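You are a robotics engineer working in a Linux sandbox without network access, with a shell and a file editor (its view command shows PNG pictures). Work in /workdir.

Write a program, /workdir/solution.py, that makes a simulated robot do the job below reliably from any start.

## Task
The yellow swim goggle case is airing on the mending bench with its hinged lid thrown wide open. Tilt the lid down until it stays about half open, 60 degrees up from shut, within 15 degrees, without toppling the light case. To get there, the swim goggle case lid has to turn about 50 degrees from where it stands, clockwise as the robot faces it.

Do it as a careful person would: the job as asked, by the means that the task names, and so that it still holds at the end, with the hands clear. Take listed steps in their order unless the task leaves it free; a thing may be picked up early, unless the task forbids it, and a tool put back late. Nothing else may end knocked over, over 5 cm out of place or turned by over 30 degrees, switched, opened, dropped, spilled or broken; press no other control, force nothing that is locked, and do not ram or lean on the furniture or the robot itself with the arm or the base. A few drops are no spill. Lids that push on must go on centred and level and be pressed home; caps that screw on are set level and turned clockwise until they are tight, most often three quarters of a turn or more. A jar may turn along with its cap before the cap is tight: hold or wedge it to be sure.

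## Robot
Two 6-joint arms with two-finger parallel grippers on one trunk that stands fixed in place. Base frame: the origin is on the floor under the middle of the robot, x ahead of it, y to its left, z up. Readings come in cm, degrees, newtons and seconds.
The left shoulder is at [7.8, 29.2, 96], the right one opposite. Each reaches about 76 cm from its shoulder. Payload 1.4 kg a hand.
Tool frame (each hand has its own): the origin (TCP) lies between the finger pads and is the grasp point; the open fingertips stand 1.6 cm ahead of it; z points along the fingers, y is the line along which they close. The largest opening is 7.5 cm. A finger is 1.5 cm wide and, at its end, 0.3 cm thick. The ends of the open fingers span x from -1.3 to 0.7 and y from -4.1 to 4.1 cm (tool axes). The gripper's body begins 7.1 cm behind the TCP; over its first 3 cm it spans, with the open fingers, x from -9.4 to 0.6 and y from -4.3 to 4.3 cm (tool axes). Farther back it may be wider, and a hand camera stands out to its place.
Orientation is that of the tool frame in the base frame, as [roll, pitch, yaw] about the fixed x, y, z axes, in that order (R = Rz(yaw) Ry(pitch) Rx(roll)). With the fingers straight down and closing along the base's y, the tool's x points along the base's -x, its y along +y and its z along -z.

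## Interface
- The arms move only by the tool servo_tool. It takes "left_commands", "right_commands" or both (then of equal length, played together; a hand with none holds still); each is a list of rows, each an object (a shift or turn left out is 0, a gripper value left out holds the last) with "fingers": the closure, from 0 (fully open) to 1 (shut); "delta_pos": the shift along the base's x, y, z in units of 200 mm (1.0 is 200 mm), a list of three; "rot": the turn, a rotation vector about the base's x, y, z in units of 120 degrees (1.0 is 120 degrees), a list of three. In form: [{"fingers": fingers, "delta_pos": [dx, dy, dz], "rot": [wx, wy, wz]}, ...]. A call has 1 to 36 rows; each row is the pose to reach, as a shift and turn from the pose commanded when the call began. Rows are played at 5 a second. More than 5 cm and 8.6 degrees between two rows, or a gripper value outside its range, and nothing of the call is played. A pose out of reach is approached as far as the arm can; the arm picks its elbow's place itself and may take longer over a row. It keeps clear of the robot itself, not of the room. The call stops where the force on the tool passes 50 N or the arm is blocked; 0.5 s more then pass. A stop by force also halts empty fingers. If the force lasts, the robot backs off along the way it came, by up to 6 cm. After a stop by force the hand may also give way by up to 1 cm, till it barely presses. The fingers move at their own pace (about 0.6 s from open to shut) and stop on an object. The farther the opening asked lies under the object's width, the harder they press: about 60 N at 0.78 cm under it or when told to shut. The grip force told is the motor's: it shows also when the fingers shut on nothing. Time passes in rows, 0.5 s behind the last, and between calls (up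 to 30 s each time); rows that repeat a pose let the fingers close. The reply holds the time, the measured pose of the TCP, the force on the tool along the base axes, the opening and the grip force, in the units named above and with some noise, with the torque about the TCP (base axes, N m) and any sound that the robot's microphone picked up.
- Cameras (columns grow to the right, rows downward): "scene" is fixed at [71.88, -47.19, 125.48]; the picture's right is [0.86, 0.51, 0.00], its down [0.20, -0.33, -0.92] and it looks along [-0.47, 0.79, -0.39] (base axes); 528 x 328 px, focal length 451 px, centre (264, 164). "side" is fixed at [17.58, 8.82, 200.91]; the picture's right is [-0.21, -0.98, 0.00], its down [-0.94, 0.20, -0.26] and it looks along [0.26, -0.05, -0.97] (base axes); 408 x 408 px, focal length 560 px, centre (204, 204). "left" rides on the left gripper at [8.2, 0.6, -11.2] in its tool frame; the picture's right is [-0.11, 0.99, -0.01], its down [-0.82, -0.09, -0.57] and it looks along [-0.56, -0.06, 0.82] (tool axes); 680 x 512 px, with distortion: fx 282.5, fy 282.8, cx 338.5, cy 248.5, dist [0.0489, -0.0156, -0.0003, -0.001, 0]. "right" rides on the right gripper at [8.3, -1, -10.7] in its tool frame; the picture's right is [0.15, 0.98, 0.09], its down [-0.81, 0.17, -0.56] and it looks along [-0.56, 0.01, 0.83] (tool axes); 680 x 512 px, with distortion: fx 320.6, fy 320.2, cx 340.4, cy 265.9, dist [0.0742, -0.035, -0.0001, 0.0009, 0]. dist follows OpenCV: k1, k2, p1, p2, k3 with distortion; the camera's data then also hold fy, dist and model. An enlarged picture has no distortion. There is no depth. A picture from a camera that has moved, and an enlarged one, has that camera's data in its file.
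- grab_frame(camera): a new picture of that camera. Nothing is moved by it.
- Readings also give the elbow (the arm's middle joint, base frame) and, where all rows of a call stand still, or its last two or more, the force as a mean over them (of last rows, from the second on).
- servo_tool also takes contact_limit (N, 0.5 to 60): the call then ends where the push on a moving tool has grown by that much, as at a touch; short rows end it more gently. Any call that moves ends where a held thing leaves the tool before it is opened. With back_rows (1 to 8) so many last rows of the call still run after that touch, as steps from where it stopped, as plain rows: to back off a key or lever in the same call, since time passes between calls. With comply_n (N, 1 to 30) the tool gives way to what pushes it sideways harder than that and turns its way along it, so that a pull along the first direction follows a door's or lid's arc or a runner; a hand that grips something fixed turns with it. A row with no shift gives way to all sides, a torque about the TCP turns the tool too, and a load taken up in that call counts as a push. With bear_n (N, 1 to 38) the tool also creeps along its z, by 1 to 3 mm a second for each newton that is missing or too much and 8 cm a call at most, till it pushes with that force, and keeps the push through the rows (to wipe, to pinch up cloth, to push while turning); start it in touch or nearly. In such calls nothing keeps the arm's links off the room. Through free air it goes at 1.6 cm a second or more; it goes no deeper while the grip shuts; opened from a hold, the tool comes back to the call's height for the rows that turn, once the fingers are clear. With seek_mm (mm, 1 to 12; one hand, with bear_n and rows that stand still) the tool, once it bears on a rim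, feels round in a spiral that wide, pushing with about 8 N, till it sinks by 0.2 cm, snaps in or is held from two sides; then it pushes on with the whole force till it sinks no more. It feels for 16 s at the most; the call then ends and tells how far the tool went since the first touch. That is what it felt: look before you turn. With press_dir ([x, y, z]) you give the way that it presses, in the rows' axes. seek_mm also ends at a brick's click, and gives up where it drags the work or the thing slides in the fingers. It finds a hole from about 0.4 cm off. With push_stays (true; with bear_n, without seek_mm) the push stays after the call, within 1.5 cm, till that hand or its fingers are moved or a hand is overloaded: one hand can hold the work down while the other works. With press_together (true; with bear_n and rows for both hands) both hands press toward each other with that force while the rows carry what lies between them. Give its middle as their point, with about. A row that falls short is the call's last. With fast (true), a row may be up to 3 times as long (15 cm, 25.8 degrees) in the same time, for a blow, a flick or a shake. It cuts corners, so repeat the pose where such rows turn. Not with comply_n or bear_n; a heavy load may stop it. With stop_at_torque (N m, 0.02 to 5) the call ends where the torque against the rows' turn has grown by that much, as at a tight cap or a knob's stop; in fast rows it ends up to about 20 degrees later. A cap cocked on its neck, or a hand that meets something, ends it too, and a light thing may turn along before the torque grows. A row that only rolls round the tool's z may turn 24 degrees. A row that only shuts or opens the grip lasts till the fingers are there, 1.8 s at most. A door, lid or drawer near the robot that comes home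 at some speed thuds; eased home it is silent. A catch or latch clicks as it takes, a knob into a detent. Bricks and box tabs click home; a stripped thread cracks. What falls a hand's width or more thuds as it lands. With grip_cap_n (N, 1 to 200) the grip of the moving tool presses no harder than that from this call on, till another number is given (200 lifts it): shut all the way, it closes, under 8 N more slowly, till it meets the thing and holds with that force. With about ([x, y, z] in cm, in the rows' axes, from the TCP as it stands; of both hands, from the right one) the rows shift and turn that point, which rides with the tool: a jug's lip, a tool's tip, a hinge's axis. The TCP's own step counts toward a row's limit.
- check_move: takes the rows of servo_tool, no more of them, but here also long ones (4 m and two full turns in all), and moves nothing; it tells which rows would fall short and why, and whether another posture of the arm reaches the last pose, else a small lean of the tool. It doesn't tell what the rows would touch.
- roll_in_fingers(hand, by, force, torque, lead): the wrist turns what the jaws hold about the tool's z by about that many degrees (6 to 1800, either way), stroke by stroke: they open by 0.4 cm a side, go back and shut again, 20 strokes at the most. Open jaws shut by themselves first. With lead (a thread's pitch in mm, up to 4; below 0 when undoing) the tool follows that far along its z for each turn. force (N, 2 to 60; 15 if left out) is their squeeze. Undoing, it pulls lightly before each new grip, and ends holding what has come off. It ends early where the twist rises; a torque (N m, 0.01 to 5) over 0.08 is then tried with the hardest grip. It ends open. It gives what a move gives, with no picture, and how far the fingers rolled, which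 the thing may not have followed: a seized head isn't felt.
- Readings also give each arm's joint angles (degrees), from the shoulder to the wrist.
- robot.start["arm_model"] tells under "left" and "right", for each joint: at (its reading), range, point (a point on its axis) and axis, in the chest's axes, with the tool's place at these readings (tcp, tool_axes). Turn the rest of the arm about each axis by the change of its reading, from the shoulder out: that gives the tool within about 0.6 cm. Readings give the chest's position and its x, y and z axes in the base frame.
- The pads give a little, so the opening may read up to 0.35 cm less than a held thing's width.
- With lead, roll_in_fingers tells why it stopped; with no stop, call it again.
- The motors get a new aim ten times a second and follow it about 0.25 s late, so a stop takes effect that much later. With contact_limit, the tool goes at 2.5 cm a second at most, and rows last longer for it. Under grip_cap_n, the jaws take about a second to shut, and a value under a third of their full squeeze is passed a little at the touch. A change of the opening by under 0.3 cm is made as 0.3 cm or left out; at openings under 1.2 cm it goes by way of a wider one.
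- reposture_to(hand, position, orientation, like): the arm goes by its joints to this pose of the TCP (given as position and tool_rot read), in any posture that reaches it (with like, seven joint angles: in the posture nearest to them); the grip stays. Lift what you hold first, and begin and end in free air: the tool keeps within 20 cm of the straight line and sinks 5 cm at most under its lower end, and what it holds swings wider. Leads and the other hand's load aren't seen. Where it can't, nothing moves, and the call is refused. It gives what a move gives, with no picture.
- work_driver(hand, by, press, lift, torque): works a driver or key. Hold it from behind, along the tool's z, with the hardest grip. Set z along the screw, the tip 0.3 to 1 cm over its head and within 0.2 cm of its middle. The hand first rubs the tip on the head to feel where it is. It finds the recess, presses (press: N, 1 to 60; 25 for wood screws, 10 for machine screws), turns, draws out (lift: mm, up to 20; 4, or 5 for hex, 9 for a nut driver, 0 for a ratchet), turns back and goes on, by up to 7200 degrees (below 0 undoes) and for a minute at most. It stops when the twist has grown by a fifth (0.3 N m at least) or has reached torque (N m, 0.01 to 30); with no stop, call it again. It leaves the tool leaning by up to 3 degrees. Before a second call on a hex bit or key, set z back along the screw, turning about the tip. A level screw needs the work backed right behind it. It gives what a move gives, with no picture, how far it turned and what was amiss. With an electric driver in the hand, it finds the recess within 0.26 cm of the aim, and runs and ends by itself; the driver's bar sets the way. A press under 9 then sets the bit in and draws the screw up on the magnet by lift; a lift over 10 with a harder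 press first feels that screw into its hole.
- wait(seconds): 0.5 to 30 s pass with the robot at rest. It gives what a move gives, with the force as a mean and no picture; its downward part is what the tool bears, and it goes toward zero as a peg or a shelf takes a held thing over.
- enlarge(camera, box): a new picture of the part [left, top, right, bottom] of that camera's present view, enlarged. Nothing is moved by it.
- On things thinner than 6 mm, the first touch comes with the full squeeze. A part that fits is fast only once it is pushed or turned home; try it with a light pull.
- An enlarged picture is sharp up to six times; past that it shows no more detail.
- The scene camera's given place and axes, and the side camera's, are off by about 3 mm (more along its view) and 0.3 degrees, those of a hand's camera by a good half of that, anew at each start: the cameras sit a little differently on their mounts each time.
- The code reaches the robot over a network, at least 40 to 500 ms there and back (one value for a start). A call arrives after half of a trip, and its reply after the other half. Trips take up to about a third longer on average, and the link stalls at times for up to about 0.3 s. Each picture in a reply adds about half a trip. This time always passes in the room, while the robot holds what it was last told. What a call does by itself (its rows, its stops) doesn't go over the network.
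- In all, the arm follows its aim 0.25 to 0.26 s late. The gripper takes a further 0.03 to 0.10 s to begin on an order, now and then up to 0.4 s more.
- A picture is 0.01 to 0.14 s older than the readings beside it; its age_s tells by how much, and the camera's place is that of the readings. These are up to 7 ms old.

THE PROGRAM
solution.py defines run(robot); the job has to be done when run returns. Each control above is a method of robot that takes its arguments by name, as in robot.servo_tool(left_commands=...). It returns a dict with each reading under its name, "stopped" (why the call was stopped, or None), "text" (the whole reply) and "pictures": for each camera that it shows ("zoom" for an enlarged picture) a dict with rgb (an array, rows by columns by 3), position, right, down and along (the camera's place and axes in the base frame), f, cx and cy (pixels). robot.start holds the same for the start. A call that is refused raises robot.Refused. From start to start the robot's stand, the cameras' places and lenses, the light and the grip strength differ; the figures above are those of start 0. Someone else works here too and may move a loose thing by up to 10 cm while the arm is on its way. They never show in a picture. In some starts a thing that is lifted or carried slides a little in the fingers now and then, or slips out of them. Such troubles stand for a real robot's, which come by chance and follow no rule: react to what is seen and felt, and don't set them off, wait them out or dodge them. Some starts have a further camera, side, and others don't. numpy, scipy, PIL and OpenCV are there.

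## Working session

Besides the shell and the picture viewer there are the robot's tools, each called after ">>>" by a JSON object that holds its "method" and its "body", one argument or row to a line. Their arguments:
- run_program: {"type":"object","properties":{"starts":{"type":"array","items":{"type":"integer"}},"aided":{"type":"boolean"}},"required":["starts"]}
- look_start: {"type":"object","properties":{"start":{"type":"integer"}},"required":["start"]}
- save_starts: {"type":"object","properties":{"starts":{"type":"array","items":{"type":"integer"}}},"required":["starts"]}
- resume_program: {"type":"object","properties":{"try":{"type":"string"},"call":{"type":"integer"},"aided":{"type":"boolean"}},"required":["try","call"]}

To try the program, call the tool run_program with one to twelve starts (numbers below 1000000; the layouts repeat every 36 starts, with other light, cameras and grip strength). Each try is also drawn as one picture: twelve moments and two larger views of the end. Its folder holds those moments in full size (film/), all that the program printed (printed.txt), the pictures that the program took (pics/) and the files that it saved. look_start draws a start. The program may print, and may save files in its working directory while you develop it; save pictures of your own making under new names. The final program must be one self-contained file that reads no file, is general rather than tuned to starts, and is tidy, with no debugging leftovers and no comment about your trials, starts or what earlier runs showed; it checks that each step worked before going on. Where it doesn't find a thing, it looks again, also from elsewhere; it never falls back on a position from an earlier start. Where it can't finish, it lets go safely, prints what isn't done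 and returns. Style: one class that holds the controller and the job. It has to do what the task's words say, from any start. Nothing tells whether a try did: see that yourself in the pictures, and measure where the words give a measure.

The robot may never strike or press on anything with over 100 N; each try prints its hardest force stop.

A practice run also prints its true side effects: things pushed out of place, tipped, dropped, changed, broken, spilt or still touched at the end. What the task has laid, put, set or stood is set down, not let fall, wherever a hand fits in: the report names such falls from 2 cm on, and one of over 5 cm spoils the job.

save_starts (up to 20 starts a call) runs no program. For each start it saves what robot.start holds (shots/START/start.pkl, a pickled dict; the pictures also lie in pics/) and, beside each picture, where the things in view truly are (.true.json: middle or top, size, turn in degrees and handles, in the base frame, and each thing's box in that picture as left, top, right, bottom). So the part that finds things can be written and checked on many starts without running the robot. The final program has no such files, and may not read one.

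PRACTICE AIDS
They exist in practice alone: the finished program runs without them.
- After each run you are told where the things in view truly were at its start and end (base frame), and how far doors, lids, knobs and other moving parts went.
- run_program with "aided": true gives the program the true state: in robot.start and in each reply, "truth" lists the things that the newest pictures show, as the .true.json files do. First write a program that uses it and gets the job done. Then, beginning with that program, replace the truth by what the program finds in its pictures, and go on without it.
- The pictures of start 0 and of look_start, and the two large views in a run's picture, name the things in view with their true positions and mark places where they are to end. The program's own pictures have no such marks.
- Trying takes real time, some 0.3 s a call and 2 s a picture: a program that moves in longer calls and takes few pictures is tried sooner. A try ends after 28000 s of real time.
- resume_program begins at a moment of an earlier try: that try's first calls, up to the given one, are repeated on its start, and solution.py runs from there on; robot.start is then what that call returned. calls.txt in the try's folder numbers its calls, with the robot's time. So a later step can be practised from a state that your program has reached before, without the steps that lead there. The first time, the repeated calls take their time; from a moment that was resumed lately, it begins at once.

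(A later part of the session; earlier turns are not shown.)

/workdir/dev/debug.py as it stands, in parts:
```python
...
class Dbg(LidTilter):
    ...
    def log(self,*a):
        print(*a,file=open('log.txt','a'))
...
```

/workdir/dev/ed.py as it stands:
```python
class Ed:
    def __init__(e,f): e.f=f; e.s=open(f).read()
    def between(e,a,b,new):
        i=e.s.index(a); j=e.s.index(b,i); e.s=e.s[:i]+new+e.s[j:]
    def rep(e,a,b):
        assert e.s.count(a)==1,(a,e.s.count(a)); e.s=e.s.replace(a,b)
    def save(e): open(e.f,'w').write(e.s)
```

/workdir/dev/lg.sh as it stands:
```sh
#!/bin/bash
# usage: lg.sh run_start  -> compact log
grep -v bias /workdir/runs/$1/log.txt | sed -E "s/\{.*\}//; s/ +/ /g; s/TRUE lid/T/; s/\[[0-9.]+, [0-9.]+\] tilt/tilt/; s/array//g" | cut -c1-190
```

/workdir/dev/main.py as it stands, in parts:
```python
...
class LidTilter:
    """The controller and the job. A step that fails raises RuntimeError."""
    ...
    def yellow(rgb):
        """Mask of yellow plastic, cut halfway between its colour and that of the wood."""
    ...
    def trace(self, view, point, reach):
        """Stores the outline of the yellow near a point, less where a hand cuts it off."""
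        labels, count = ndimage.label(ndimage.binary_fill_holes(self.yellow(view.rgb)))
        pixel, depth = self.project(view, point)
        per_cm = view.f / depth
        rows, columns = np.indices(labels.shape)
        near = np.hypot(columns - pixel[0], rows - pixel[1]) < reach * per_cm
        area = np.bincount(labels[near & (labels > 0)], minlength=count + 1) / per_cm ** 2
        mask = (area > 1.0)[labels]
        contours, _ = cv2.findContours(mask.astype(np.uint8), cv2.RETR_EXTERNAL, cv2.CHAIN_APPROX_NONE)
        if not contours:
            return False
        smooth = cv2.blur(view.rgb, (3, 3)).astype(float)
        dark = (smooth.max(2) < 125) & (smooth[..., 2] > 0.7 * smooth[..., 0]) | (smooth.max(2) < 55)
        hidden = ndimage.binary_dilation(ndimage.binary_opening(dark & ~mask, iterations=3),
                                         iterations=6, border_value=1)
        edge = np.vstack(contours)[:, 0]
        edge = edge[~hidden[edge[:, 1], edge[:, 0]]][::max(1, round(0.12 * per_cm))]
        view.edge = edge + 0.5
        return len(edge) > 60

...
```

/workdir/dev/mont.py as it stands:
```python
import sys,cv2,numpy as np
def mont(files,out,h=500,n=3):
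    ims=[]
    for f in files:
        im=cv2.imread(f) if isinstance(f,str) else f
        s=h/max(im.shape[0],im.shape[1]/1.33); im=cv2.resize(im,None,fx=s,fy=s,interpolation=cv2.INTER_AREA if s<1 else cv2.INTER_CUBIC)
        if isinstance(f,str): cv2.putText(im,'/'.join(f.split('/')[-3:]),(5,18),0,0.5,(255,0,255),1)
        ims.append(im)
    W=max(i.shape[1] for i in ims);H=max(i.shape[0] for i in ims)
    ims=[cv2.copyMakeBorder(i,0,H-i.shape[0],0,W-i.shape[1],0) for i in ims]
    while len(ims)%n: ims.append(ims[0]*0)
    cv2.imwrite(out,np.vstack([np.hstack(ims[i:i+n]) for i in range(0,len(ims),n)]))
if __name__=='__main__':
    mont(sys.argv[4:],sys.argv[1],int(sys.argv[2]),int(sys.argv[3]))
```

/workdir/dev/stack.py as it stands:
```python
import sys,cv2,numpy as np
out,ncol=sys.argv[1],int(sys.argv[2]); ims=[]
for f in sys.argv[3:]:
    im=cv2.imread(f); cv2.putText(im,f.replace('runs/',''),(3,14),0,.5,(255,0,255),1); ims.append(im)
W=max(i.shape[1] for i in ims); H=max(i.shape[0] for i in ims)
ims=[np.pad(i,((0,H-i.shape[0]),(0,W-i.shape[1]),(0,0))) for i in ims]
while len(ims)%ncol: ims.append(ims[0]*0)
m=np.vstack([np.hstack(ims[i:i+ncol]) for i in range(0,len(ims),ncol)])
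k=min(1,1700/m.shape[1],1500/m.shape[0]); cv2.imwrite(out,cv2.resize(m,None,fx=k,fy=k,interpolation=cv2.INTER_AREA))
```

>>> {"method": "run_program", "body": {
  "starts": [1,4,7,14,2,9,13,16],
  "aided": true
}}

```text
start 1: the program ran to its end; ended at 107 s after 90 calls; force stops 0; side effects: none; picture: runs/010_start1/film.png
truly, at the start (base frame, cm): swim goggle case lid middle [62.8, -10.5, 99.6], turned to 110.0 degrees (shut 0.0, open 110.0); body lotion bottle middle [50.4, -22.7, 100.6], turned -60.0 degrees; body lotion pump middle [50.0, -23.0, 110.2], slid to -0.0 (shut 0.0, open 1.3); bubble bath bottle middle [55.6, 9.7, 100.6], turned 16.0 degrees; bubble bath flip lid middle [55.7, 9.6, 108.3], turned to -0.0 degrees (shut 0.0, open 150.0); thread spool middle [67.2, -32.4, 96.1], turned 149.0 degrees; swim goggle case middle [66.5, -6.2, 95.5], turned 140.0 degrees; thread spool middle [71.0, -22.2, 96.1], turned 138.0 degrees; size tab middle [71.0, -10.0, 93.4], turned -104.0 degrees
truly, at the end (base frame, cm): swim goggle case lid middle [64.7, -9.2, 101.0], turned to 65.5 degrees (shut 0.0, open 110.0); body lotion pump middle [50.0, -23.0, 110.2], slid to -0.0 (shut 0.0, open 1.3); body lotion bottle middle [50.4, -22.7, 100.6], turned -60.0 degrees; bubble bath flip lid middle [55.7, 9.6, 108.3], turned to -0.0 degrees (shut 0.0, open 150.0); bubble bath bottle middle [55.6, 9.7, 100.6], turned 16.0 degrees
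truly, parts that move: swim goggle case lid turns from 0 (shut) to 110 (open) degrees: 110 at the start, 54.9 to 110 on the way, 65.5 at the end; body lotion pump slides from 0 (shut) to 13 (open) mm: -0 at the start, -0 to -0 on the way, -0 at the end; bubble bath flip lid turns from 0 (shut) to 150 (open) degrees: -0 at the start, -0 to -0 on the way, -0 at the end; stitch count dial turns from 0 (shut) to 90 (open) degrees: 0 at the start, 0 to 0 on the way, 0 at the end
Done: the lid stands 67 degrees open; 60 were asked for.

start 4: the program ran to its end; ended at 109 s after 90 calls; force stops 0; side effects: none; picture: runs/010_start4/film.png
truly, at the start (base frame, cm): swim goggle case lid middle [61.1, -9.2, 94.7], turned to 110.0 degrees (shut 0.0, open 110.0); white wash bottle middle [57.9, 16.5, 98.6], turned -39.0 degrees; swim goggle case middle [65.8, -6.2, 90.5], turned 124.0 degrees; thread spool middle [75.0, -24.1, 91.0], turned 157.0 degrees; empty bobbin middle [78.4, -30.4, 89.0], turned -134.0 degrees; size tab middle [77.0, -13.3, 88.5], turned -158.0 degrees; thread spool middle [80.6, -23.2, 91.0], turned -178.0 degrees; iron-on patch middle [80.7, 37.4, 88.6], turned -128.0 degrees; sewing tape measure middle [79.9, -46.2, 89.2], turned -144.0 degrees; lint roller middle [80.5, -55.4, 91.2], turned 176.0 degrees
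truly, at the end (base frame, cm): swim goggle case lid middle [63.7, -8.4, 96.0], turned to 58.3 degrees (shut 0.0, open 110.0); white wash bottle middle [57.9, 16.5, 98.6], turned -39.0 degrees
truly, parts that move: swim goggle case lid turns from 0 (shut) to 110 (open) degrees: 110 at the start, 57.9 to 110 on the way, 58.3 at the end; stitch count dial turns from 0 (shut) to 90 (open) degrees: 0 at the start, 0 to 0 on the way, 0 at the end; sewing machine power switch turns from -10 (shut) to 10 (open) degrees: -10 at the start, -10 to -10 on the way, -10 at the end; sewing machine run switch turns from -10 (shut) to 10 (open) degrees: -10 at the start, -10 to -10 on the way, -10 at the end; shuttle cover turns from 0 (shut) to 80 (open) degrees: -0 at the start, -0 to -0 on the way, -0 at the end; thread tension dial turns from 0 (shut) to 180 (open) degrees: 90 at the start, 90 to 90 on the way, 90 at the end
Done: the lid stands 59 degrees open; 60 were asked for.

start 7: the program ran to its end; ended at 102 s after 84 calls; force stops 0; side effects: none; picture: runs/010_start7/film.png
truly, at the start (base frame, cm): swim goggle case lid middle [63.5, -1.2, 102.7], turned to 103.7 degrees (shut 0.0, open 110.0); vinegar bottle middle [59.6, -21.8, 109.1], turned -88.0 degrees; swim goggle case middle [67.0, 2.7, 98.4], turned 139.0 degrees
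truly, at the end (base frame, cm): swim goggle case lid middle [65.1, 0.5, 103.7], turned to 61.0 degrees (shut 0.0, open 110.0); vinegar bottle middle [59.6, -21.8, 109.1], turned -88.0 degrees
truly, parts that move: swim goggle case lid turns from 0 (shut) to 110 (open) degrees: 103.7 at the start, 61 to 103.8 on the way, 61 at the end; hand soap pump slides from 0 (shut) to 13 (open) mm: -0 at the start, -0 to -0 on the way, -0 at the end; shuttle cover turns from 0 (shut) to 80 (open) degrees: -0 at the start, -0 to -0 on the way, -0 at the end; thread tension dial turns from 0 (shut) to 180 (open) degrees: 90 at the start, 90 to 90 on the way, 90 at the end; stitch count dial turns from 0 (shut) to 90 (open) degrees: 0 at the start, 0 to 0 on the way, 0 at the end; sewing machine power switch turns from -10 (shut) to 10 (open) degrees: -10 at the start, -10 to -10 on the way, -10 at the end
Done: the lid stands 62 degrees open; 60 were asked for.

start 14: the program ran to its end; ended at 167 s after 143 calls; force stops 0; side effects: none; picture: runs/010_start14/film.png
truly, at the start (base frame, cm): swim goggle case lid middle [65.7, 4.9, 94.1], turned to 110.0 degrees (shut 0.0, open 110.0); thread spool middle [73.2, -14.3, 90.4], turned -118.0 degrees; sewing tape measure middle [79.4, -25.6, 88.6], turned -143.0 degrees; thread spool middle [80.6, -18.5, 90.4], turned 133.0 degrees; iron-on patch middle [71.9, 42.7, 88.0], turned -123.0 degrees; swim goggle case middle [69.7, 0.9, 89.9], turned 45.0 degrees
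truly, at the end (base frame, cm): swim goggle case lid middle [67.4, 3.1, 95.5], turned to 61.6 degrees (shut 0.0, open 110.0)
truly, parts that move: swim goggle case lid turns from 0 (shut) to 110 (open) degrees: 110 at the start, 59.9 to 110 on the way, 61.6 at the end; sewing machine power switch turns from -10 (shut) to 10 (open) degrees: -10 at the start, -10 to -10 on the way, -10 at the end; stitch count dial turns from 0 (shut) to 90 (open) degrees: 0 at the start, 0 to 0 on the way, 0 at the end; sewing machine run switch turns from -10 (shut) to 10 (open) degrees: -10 at the start, -10 to -10 on the way, -10 at the end; shuttle cover turns from 0 (shut) to 80 (open) degrees: -0 at the start, -0 to -0 on the way, -0 at the end; sewing machine handwheel turns from 0 (shut) to 360 (open) degrees: -0 at the start, -0 to -0 on the way, -0 at the end; thread tension dial turns from 0 (shut) to 180 (open) degrees: 90 at the start, 90 to 90 on the way, 90 at the end
Trouble: the case is no longer where it was.
Done: the lid stands 61 degrees open; 60 were asked for.

start 2: the program ran to its end; ended at 116 s after 89 calls; force stops 0; side effects: none; picture: runs/010_start2/film.png
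truly, at the start (base frame, cm): swim goggle case lid middle [52.8, -4.6, 94.4], turned to 106.4 degrees (shut 0.0, open 110.0); thread spool middle [68.8, -22.5, 90.5], turned 146.0 degrees; swim goggle case middle [55.8, -0.1, 90.0], turned 147.0 degrees; sewing tape measure middle [73.6, -36.5, 88.7], turned -87.0 degrees; thread spool middle [74.3, -19.5, 90.5], turned -175.0 degrees
truly, at the end (base frame, cm): swim goggle case lid middle [54.2, -2.6, 95.5], turned to 59.6 degrees (shut 0.0, open 110.0)
truly, parts that move: swim goggle case lid turns from 0 (shut) to 110 (open) degrees: 106.4 at the start, 59.6 to 106.5 on the way, 59.6 at the end; stitch count dial turns from 0 (shut) to 90 (open) degrees: 0 at the start, 0 to 0 on the way, 0 at the end; shuttle cover turns from 0 (shut) to 80 (open) degrees: -0 at the start, -0 to -0 on the way, -0 at the end; sewing machine power switch turns from -10 (shut) to 10 (open) degrees: -10 at the start, -10 to -10 on the way, -10 at the end; sewing machine run switch turns from -10 (shut) to 10 (open) degrees: -10 at the start, -10 to -10 on the way, -10 at the end
Done: the lid stands 60 degrees open; 60 were asked for.

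start 9: the program ran to its end; ended at 124 s after 90 calls; force stops 0; side effects: none; picture: runs/010_start9/film.png
truly, at the start (base frame, cm): swim goggle case lid middle [57.3, 3.8, 99.3], turned to 110.0 degrees (shut 0.0, open 110.0); shower gel bottle middle [52.6, 24.2, 102.1], turned 139.0 degrees; shower gel flip lid middle [52.6, 24.2, 111.3], turned to -0.0 degrees (shut 0.0, open 150.0); thread spool middle [65.7, -21.9, 96.1], turned -179.0 degrees; sewing tape measure middle [68.9, -35.7, 94.2], turned -162.0 degrees; swim goggle case middle [62.5, 2.8, 95.3], turned 80.0 degrees; size tab middle [70.8, -11.7, 93.5], turned -152.0 degrees; iron-on patch middle [74.1, 39.5, 93.5], turned 141.0 degrees
truly, at the end (base frame, cm): swim goggle case lid middle [59.8, 3.3, 100.6], turned to 59.4 degrees (shut 0.0, open 110.0); shower gel flip lid middle [52.6, 24.2, 111.3], turned to -0.0 degrees (shut 0.0, open 150.0); shower gel bottle middle [52.6, 24.2, 102.1], turned 139.0 degrees; thread spool middle [65.7, -21.9, 96.1], turned -179.0 degrees
truly, parts that move: swim goggle case lid turns from 0 (shut) to 110 (open) degrees: 110 at the start, 59.3 to 110 on the way, 59.4 at the end; shower gel flip lid turns from 0 (shut) to 150 (open) degrees: -0 at the start, -0 to -0 on the way, -0 at the end; stitch count dial turns from 0 (shut) to 90 (open) degrees: 0 at the start, 0 to 0 on the way, 0 at the end; sewing machine power switch turns from -10 (shut) to 10 (open) degrees: -10 at the start, -10 to -10 on the way, -10 at the end; sewing machine run switch turns from -10 (shut) to 10 (open) degrees: -10 at the start, -10 to -10 on the way, -10 at the end
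Done: the lid stands 60 degrees open; 60 were asked for.

start 13: the program ran to its end; ended at 117 s after 89 calls; force stops 0; side effects: none; picture: runs/010_start13/film.png
truly, at the start (base frame, cm): swim goggle case lid middle [60.3, -0.4, 85.3], turned to 110.0 degrees (shut 0.0, open 110.0); insoles box middle [62.5, 19.0, 85.3], turned -39.0 degrees; swim goggle case middle [65.2, -1.0, 81.6], turned 84.0 degrees
truly, at the end (base frame, cm): swim goggle case lid middle [62.8, -0.6, 86.5], turned to 55.9 degrees (shut 0.0, open 110.0)
truly, parts that move: swim goggle case lid turns from 0 (shut) to 110 (open) degrees: 110 at the start, 55.9 to 110 on the way, 55.9 at the end; stitch count dial turns from 0 (shut) to 90 (open) degrees: 0 at the start, 0 to 0 on the way, 0 at the end; sewing machine power switch turns from -10 (shut) to 10 (open) degrees: -10 at the start, -10 to -10 on the way, -10 at the end; sewing machine run switch turns from -10 (shut) to 10 (open) degrees: -10 at the start, -10 to -10 on the way, -10 at the end; shuttle cover turns from 0 (shut) to 80 (open) degrees: -0 at the start, -0 to -0 on the way, -0 at the end
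Done: the lid stands 57 degrees open; 60 were asked for.

start 16: the program ran to its end; ended at 86 s after 89 calls; force stops 0; side effects: none; picture: runs/010_start16/film.png
truly, at the start (base frame, cm): swim goggle case lid middle [47.6, -10.6, 83.1], turned to 101.6 degrees (shut 0.0, open 110.0); swim goggle case middle [51.3, -7.6, 79.0], turned 129.0 degrees; thread spool middle [57.4, -26.0, 79.4], turned 170.0 degrees; softener bottle middle [55.7, 14.1, 86.0], turned 118.0 degrees; thread spool middle [62.9, -22.0, 79.4], turned -175.0 degrees; sewing tape measure middle [61.8, -33.1, 77.8], turned -130.0 degrees; empty bobbin middle [66.1, -27.8, 77.7], turned 144.0 degrees; coat button middle [65.4, -9.1, 77.3], turned 179.0 degrees; coat button middle [66.0, -5.6, 77.3], turned -159.0 degrees; size tab middle [70.9, -15.5, 77.2], turned -110.0 degrees; empty bobbin middle [71.2, -26.4, 77.7], turned 168.0 degrees; lint roller middle [62.2, -48.3, 79.6], turned -129.0 degrees
truly, at the end (base frame, cm): swim goggle case lid middle [49.4, -9.2, 83.9], turned to 55.8 degrees (shut 0.0, open 110.0)
truly, parts that move: swim goggle case lid turns from 0 (shut) to 110 (open) degrees: 101.6 at the start, 55.8 to 101.7 on the way, 55.8 at the end; thread tension dial turns from 0 (shut) to 180 (open) degrees: 90 at the start, 90 to 90 on the way, 90 at the end; shuttle cover turns from 0 (shut) to 80 (open) degrees: -0 at the start, -0 to -0 on the way, -0 at the end; stitch count dial turns from 0 (shut) to 90 (open) degrees: 0 at the start, 0 to 0 on the way, 0 at the end; sewing machine power switch turns from -10 (shut) to 10 (open) degrees: -10 at the start, -10 to -10 on the way, -10 at the end; sewing machine run switch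 turns from -10 (shut) to 10 (open) degrees: -10 at the start, -10 to -10 on the way, -10 at the end
Done: the lid stands 57 degrees open; 60 were asked for.
```

```bash
cd /workdir && cat > dev/sm.py <<'EOF'
import sys,re,glob
for d in sorted(glob.glob(f'/workdir/runs/{sys.argv[1]}_start*'),key=lambda s:int(s.split('start')[1])):
    L=open(d+'/log.txt').read().split('\n'); out=[]
    ag=[float(l.split()[3]) for l in L if l.startswith('FIT')]
    last=None
    for l in L:
        if l.startswith('PLAN'): out.append('\n    '+' '.join(f'{a[0]}{b}{c}' for a,b,c in re.findall(r"\('(\w+)', (\(.*?\)), ([\d.]+)",l)).replace(', ',','))
        if l.startswith('  press'): out.append('pressz '+re.search(r'miss \[(.*?)\]',l)[1].split()[2])
        if l.startswith('FIT'):
            m=re.search(r'TRUE lid ([\d.]+)',l); last=f"{float(re.search(r'[[](.*?)[]]',l)[1].split()[4]):.0f}"+(f'/{float(m[1]):.0f}' if m else '')
        if l.startswith('TOUCH'): out.append(f'{last}({l.split()[1]})')
        if l.startswith('TROUBLE'): out.append(l[20:])
    print(d.split('/')[-1],'minagree',min(ag),*out,'end',last)
EOF
python3 -W ignore dev/sm.py 010; dev/lg.sh 010_start1 | tail -16; grep -B3 TROUBLE runs/010_start14/log.txt | cut -c1-250; n=$(grep "False" runs/010_start14/log.txt | awk '{printf "%02d",$2}'); python3 dev/stack.py dev/m.jpg 1 runs/010_start14/fit$n.jpg runs/010_start1/fit11.jpg
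```

```text
010_start1 minagree 0.67 
    l(60,26,-45)5.71 r(-45,30,0,0.2)3.18 pressz -0.14 110/110(24.0) 97/96(1.5) 76/75(1.0) 65/62(1.0) 60/56(2.5) end 67/66
010_start2 minagree 0.65 
    l(80,26,-60)0.03 r(0,30,0,0.4)0.11 pressz -0. 107/106(19.0) 87/86(8.5) 73/72(8.5) 65/63(8.5) 61/60(7.5) end 60/60
010_start4 minagree 0.62 
    l(50,26,-45)6.09 r(15,30,0,0.4)0.17 pressz 0.03 110/110(20.0) 93/91(4.5) 76/74(4.0) 66/63(2.0) 60/58(2.5) end 59/58
010_start7 minagree 0.68 
    l(100,26,-75)0.25 r(-45,20,50,0.4)0.74 pressz 0.07 104/104(24.5) 92/92(-0.5) 72/71(1.5) 63/62(-1.0) end 62/61
010_start9 minagree 0.8 
    r(70,26,-75)0.19 l(0,30,0,0.4)0.11 pressz -0.25 110/110(23.5) 98/98(4.0) 77/77(3.5) 66/65(1.5) 62/59(0.0) end 60/59
010_start13 minagree 0.74 
    r(70,26,-45)1.08 l(0,30,0,0.4)0.18 pressz 0.07 113/110(19.5) 96/94(5.0) 80/76(3.5) 65/62(2.5) 60/58(2.0) end 57/56
010_start14 minagree 0.45 
    r(60,20,-75)0.46 l(0,30,0,0.4)0.11 pressz -0.28 ('the case is no longer where it was') 
    r(60,20,-75)0.47 l(0,30,0,0.4)0.11 pressz -0.3 110/110(24.5) 83/83(6.5) 73/72(-3.0) 61/60(-2.5) end 61/62
010_start16 minagree 0.67 
    l(60,20,-90)0.76 r(15,30,0,0.4)0.17 pressz 0.2 103/102(23.0) 90/88(1.0) 74/71(1.5) 65/62(1.0) 59/56(0.0) end 57/56
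TOUCH 1.0
 move 70.3 right [ 61.62 -9.13 102.72] miss [-0.03 -0.01 -0.03] lag [ 0.1 0.9 -1.2 1. 0.2 0.5] T 56.5 front 49 [66.5, -6.3] tilt 1
FIT 12 True 0.8 [66.3 -6.71 97.52 48.49 59.73 5.71 1.78 0.77 0.52] T 56.5 front 49 [66.5, -6.3] tilt 1
TOUCH 2.5
 move 75.5 right [ 54.3 -11.76 101.45] miss [-0.03 0.1 -0.03] lag [ 0.1 -0.8 0.6 -0.7 0.4 0. ] T 54.9 front 49 [66.5, -6.3] tilt 1
 move 80.4 right [ 29.71 -14.81 115.51] miss [-0.06 0.05 0.03] lag [-0.1 -0.7 0.6 0.3 0.2 0.2] T 54.9 front 49 [66.5, -6.3] tilt 1
 move 82.9 right [ 30.08 -22.35 118.25] miss [-0.16 -0.13 0.42] lag [-0.3 -0.2 0. 0.1 -0.4 -0.1] T 54.9 front 49 [66.5, -6.3] tilt 1
 move 85.3 right [ 30.17 -25.25 122.56] miss [-0.32 -0.15 0.27] lag [-0.6 -0.1 -0.2 0.1 -0.7 -0.7] T 54.9 front 49 [66.5, -6.3] tilt 1
 move 89.4 left [63.64 -2.67 99.43] miss [ 0.07 0.14 -0.63] lag [-0.1 -1.3 0.1 -0.2 -0. 0.3] T 54.9 front 49 [66.5, -6.2] tilt 1
 move 92.1 left [ 65. -3.22 102.56] miss [ 0.09 -0.02 0.12] lag [-0.3 0.8 -0.8 1. -0.4 -0.1] T 65.5 front 51 [66.8, -6.7] tilt 1
 move 97.8 left [ 41.06 3.44 124.38] miss [-0.02 -0. -0.06] lag [ 0.2 -0.8 0.7 0.4 0.6 0.1] T 65.5 front 51 [66.8, -6.7] tilt 1
 move 100.9 left [ 35.58 17.82 121.82] miss [-0.25 0.16 -0.07] lag [-0.3 -0.2 0.1 0.3 -0.5 -0.2] T 65.5 front 51 
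 move 104.0 left [ 31.37 24.53 120.79] miss [-0.15 0.01 0.08] lag [-0.2 -0.1 0.1 0.6 -0.2 -0.1] T 65.5 front 51 
 move 105.1 left [ 30.9 25. 120.85] miss [-0.19 0.19 0.1 ] lag [-0.2 -0.2 -0.5 0.4 0. 0.2] T 65.5 front 51 
 move 105.1 right [ 30.16 -25.25 122.53] miss [-0.21 -0.04 0.19] lag [-0.3 -0. 0.4 -0.3 -0.2 -0.4] T 65.5 front 51 
FIT 13 True 0.79 [66.8 -6.99 97.28 50.93 66.71 5.79 1.75 0.75 0.51] T 65.5 front 51 
  move 48.4 left [60.8   6.58 94.43] miss [0.06 0.08 0.08] lag [ 0.2  0.8 -0.7 -0.7  0.1  0.3]  TRUE lid 110.0 front -45 [69.6, 0.9] [87.9, 92.0] tilt 0
FIT 8 False 0.45 [ 69.72   0.71  91.77 -45.71 110.83   5.72   1.78   0.75   0.51] {'scene': (164, 0.72), 'right': (585, 0.29), 'left': (842, 0.24), 'side': (193, 0.76)} TRUE lid 110.0 front -45 [69.6, 0.9] [87.9, 92.0] tilt 0
      bias [array([-0.5, -0.1, -0.4, -3.8, -1. ,  0.9]), array([-0.3,  0.5, -1. ,  3. ,  5.2,  2.9])]
TROUBLE RuntimeError('the case is no longer where it was')
```

View /workdir/dev/m.jpg

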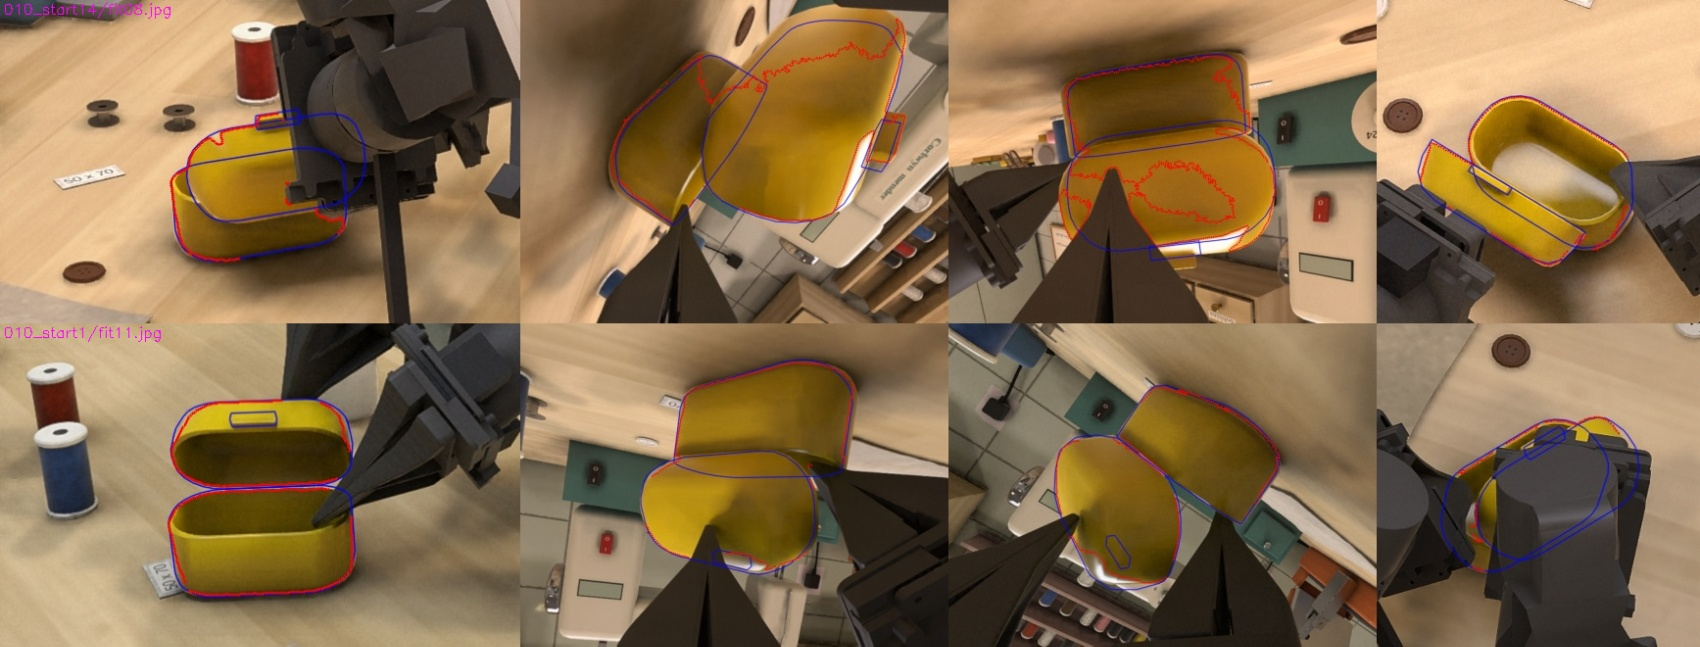

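```bash
cd /workdir/dev && ls ../runs/010_start14/pics/*.png | wc -l && python3 - <<'EOF'
from ed import Ed
e=Ed('main.py'); rep,between=e.rep,e.between
rep('''"""Stores the outline of the yellow near a point, less where a hand cuts it off."""''','''"""Stores the outline of the yellow near a point, less where it fades out softly or a
        hand or glare cuts it off."""''')
rep('''        hidden = ndimage.binary_dilation(ndimage.binary_opening(dark & ~mask, iterations=3),
                                         iterations=6, border_value=1)
''','''        glare = smooth[..., :2].min(2) > 248
        hidden = ndimage.binary_dilation(ndimage.binary_opening((dark | glare) & ~mask, iterations=3),
                                         iterations=6, border_value=1)
        contrast = cv2.morphologyEx(np.log(smooth + 25), cv2.MORPH_GRADIENT, np.ones((7, 7)))
        hidden |= contrast.max(2) < 0.22
''')
e.save()
EOF
cat > seg.py <<'EOF'
import sys,glob,json,random
from main import *
from mont import mont
fs=sys.argv[1:]
ims=[]
class J(LidTilter):
    def __init__(s): pass
    def project(s,v,p): return v.size/2, v.f/(v.size.max()/19)
for f in fs:
    rgb=cv2.imread(f)[...,::-1]; v=SimpleNamespace(rgb=rgb,size=np.array(rgb.shape[1::-1]),f=500.,edge=[])
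    J().trace(v,None,7); im=rgb[...,::-1].copy()
    m=ndimage.binary_fill_holes(LidTilter.yellow(rgb)); cs,_=cv2.findContours(m.astype(np.uint8),0,1); cv2.drawContours(im,cs,-1,(255,255,0),2)
    for q in v.edge: cv2.circle(im,(int(q[0]),int(q[1])),3,(0,0,255),-1)
    ims.append(im)
mont(ims,'m.jpg',280,6)
EOF
grep -n enlarge ../runs/010_start14/calls.txt | head -40 | cut -c1-60 | tail -8
```

```text
104
50:50 49.1 s enlarge
51:51 49.4 s enlarge
66:66 78.2 s enlarge
67:67 78.5 s enlarge
68:68 78.8 s enlarge
69:69 79.1 s enlarge
71:71 81.0 s enlarge
72:72 81.3 s enlarge
```

```bash
cd /workdir/dev && python3 seg.py ../runs/010_start14/pics/0{48,49,50,51}_zoom.png $(for s in 1 2 4 7 9 13 14 16; do ls ../runs/010_start$s/pics/*zoom.png | tail -n +12 | shuf -n 4 --random-source=main.py; done)
```

```text
(no output)
```

View /workdir/dev/m.jpg

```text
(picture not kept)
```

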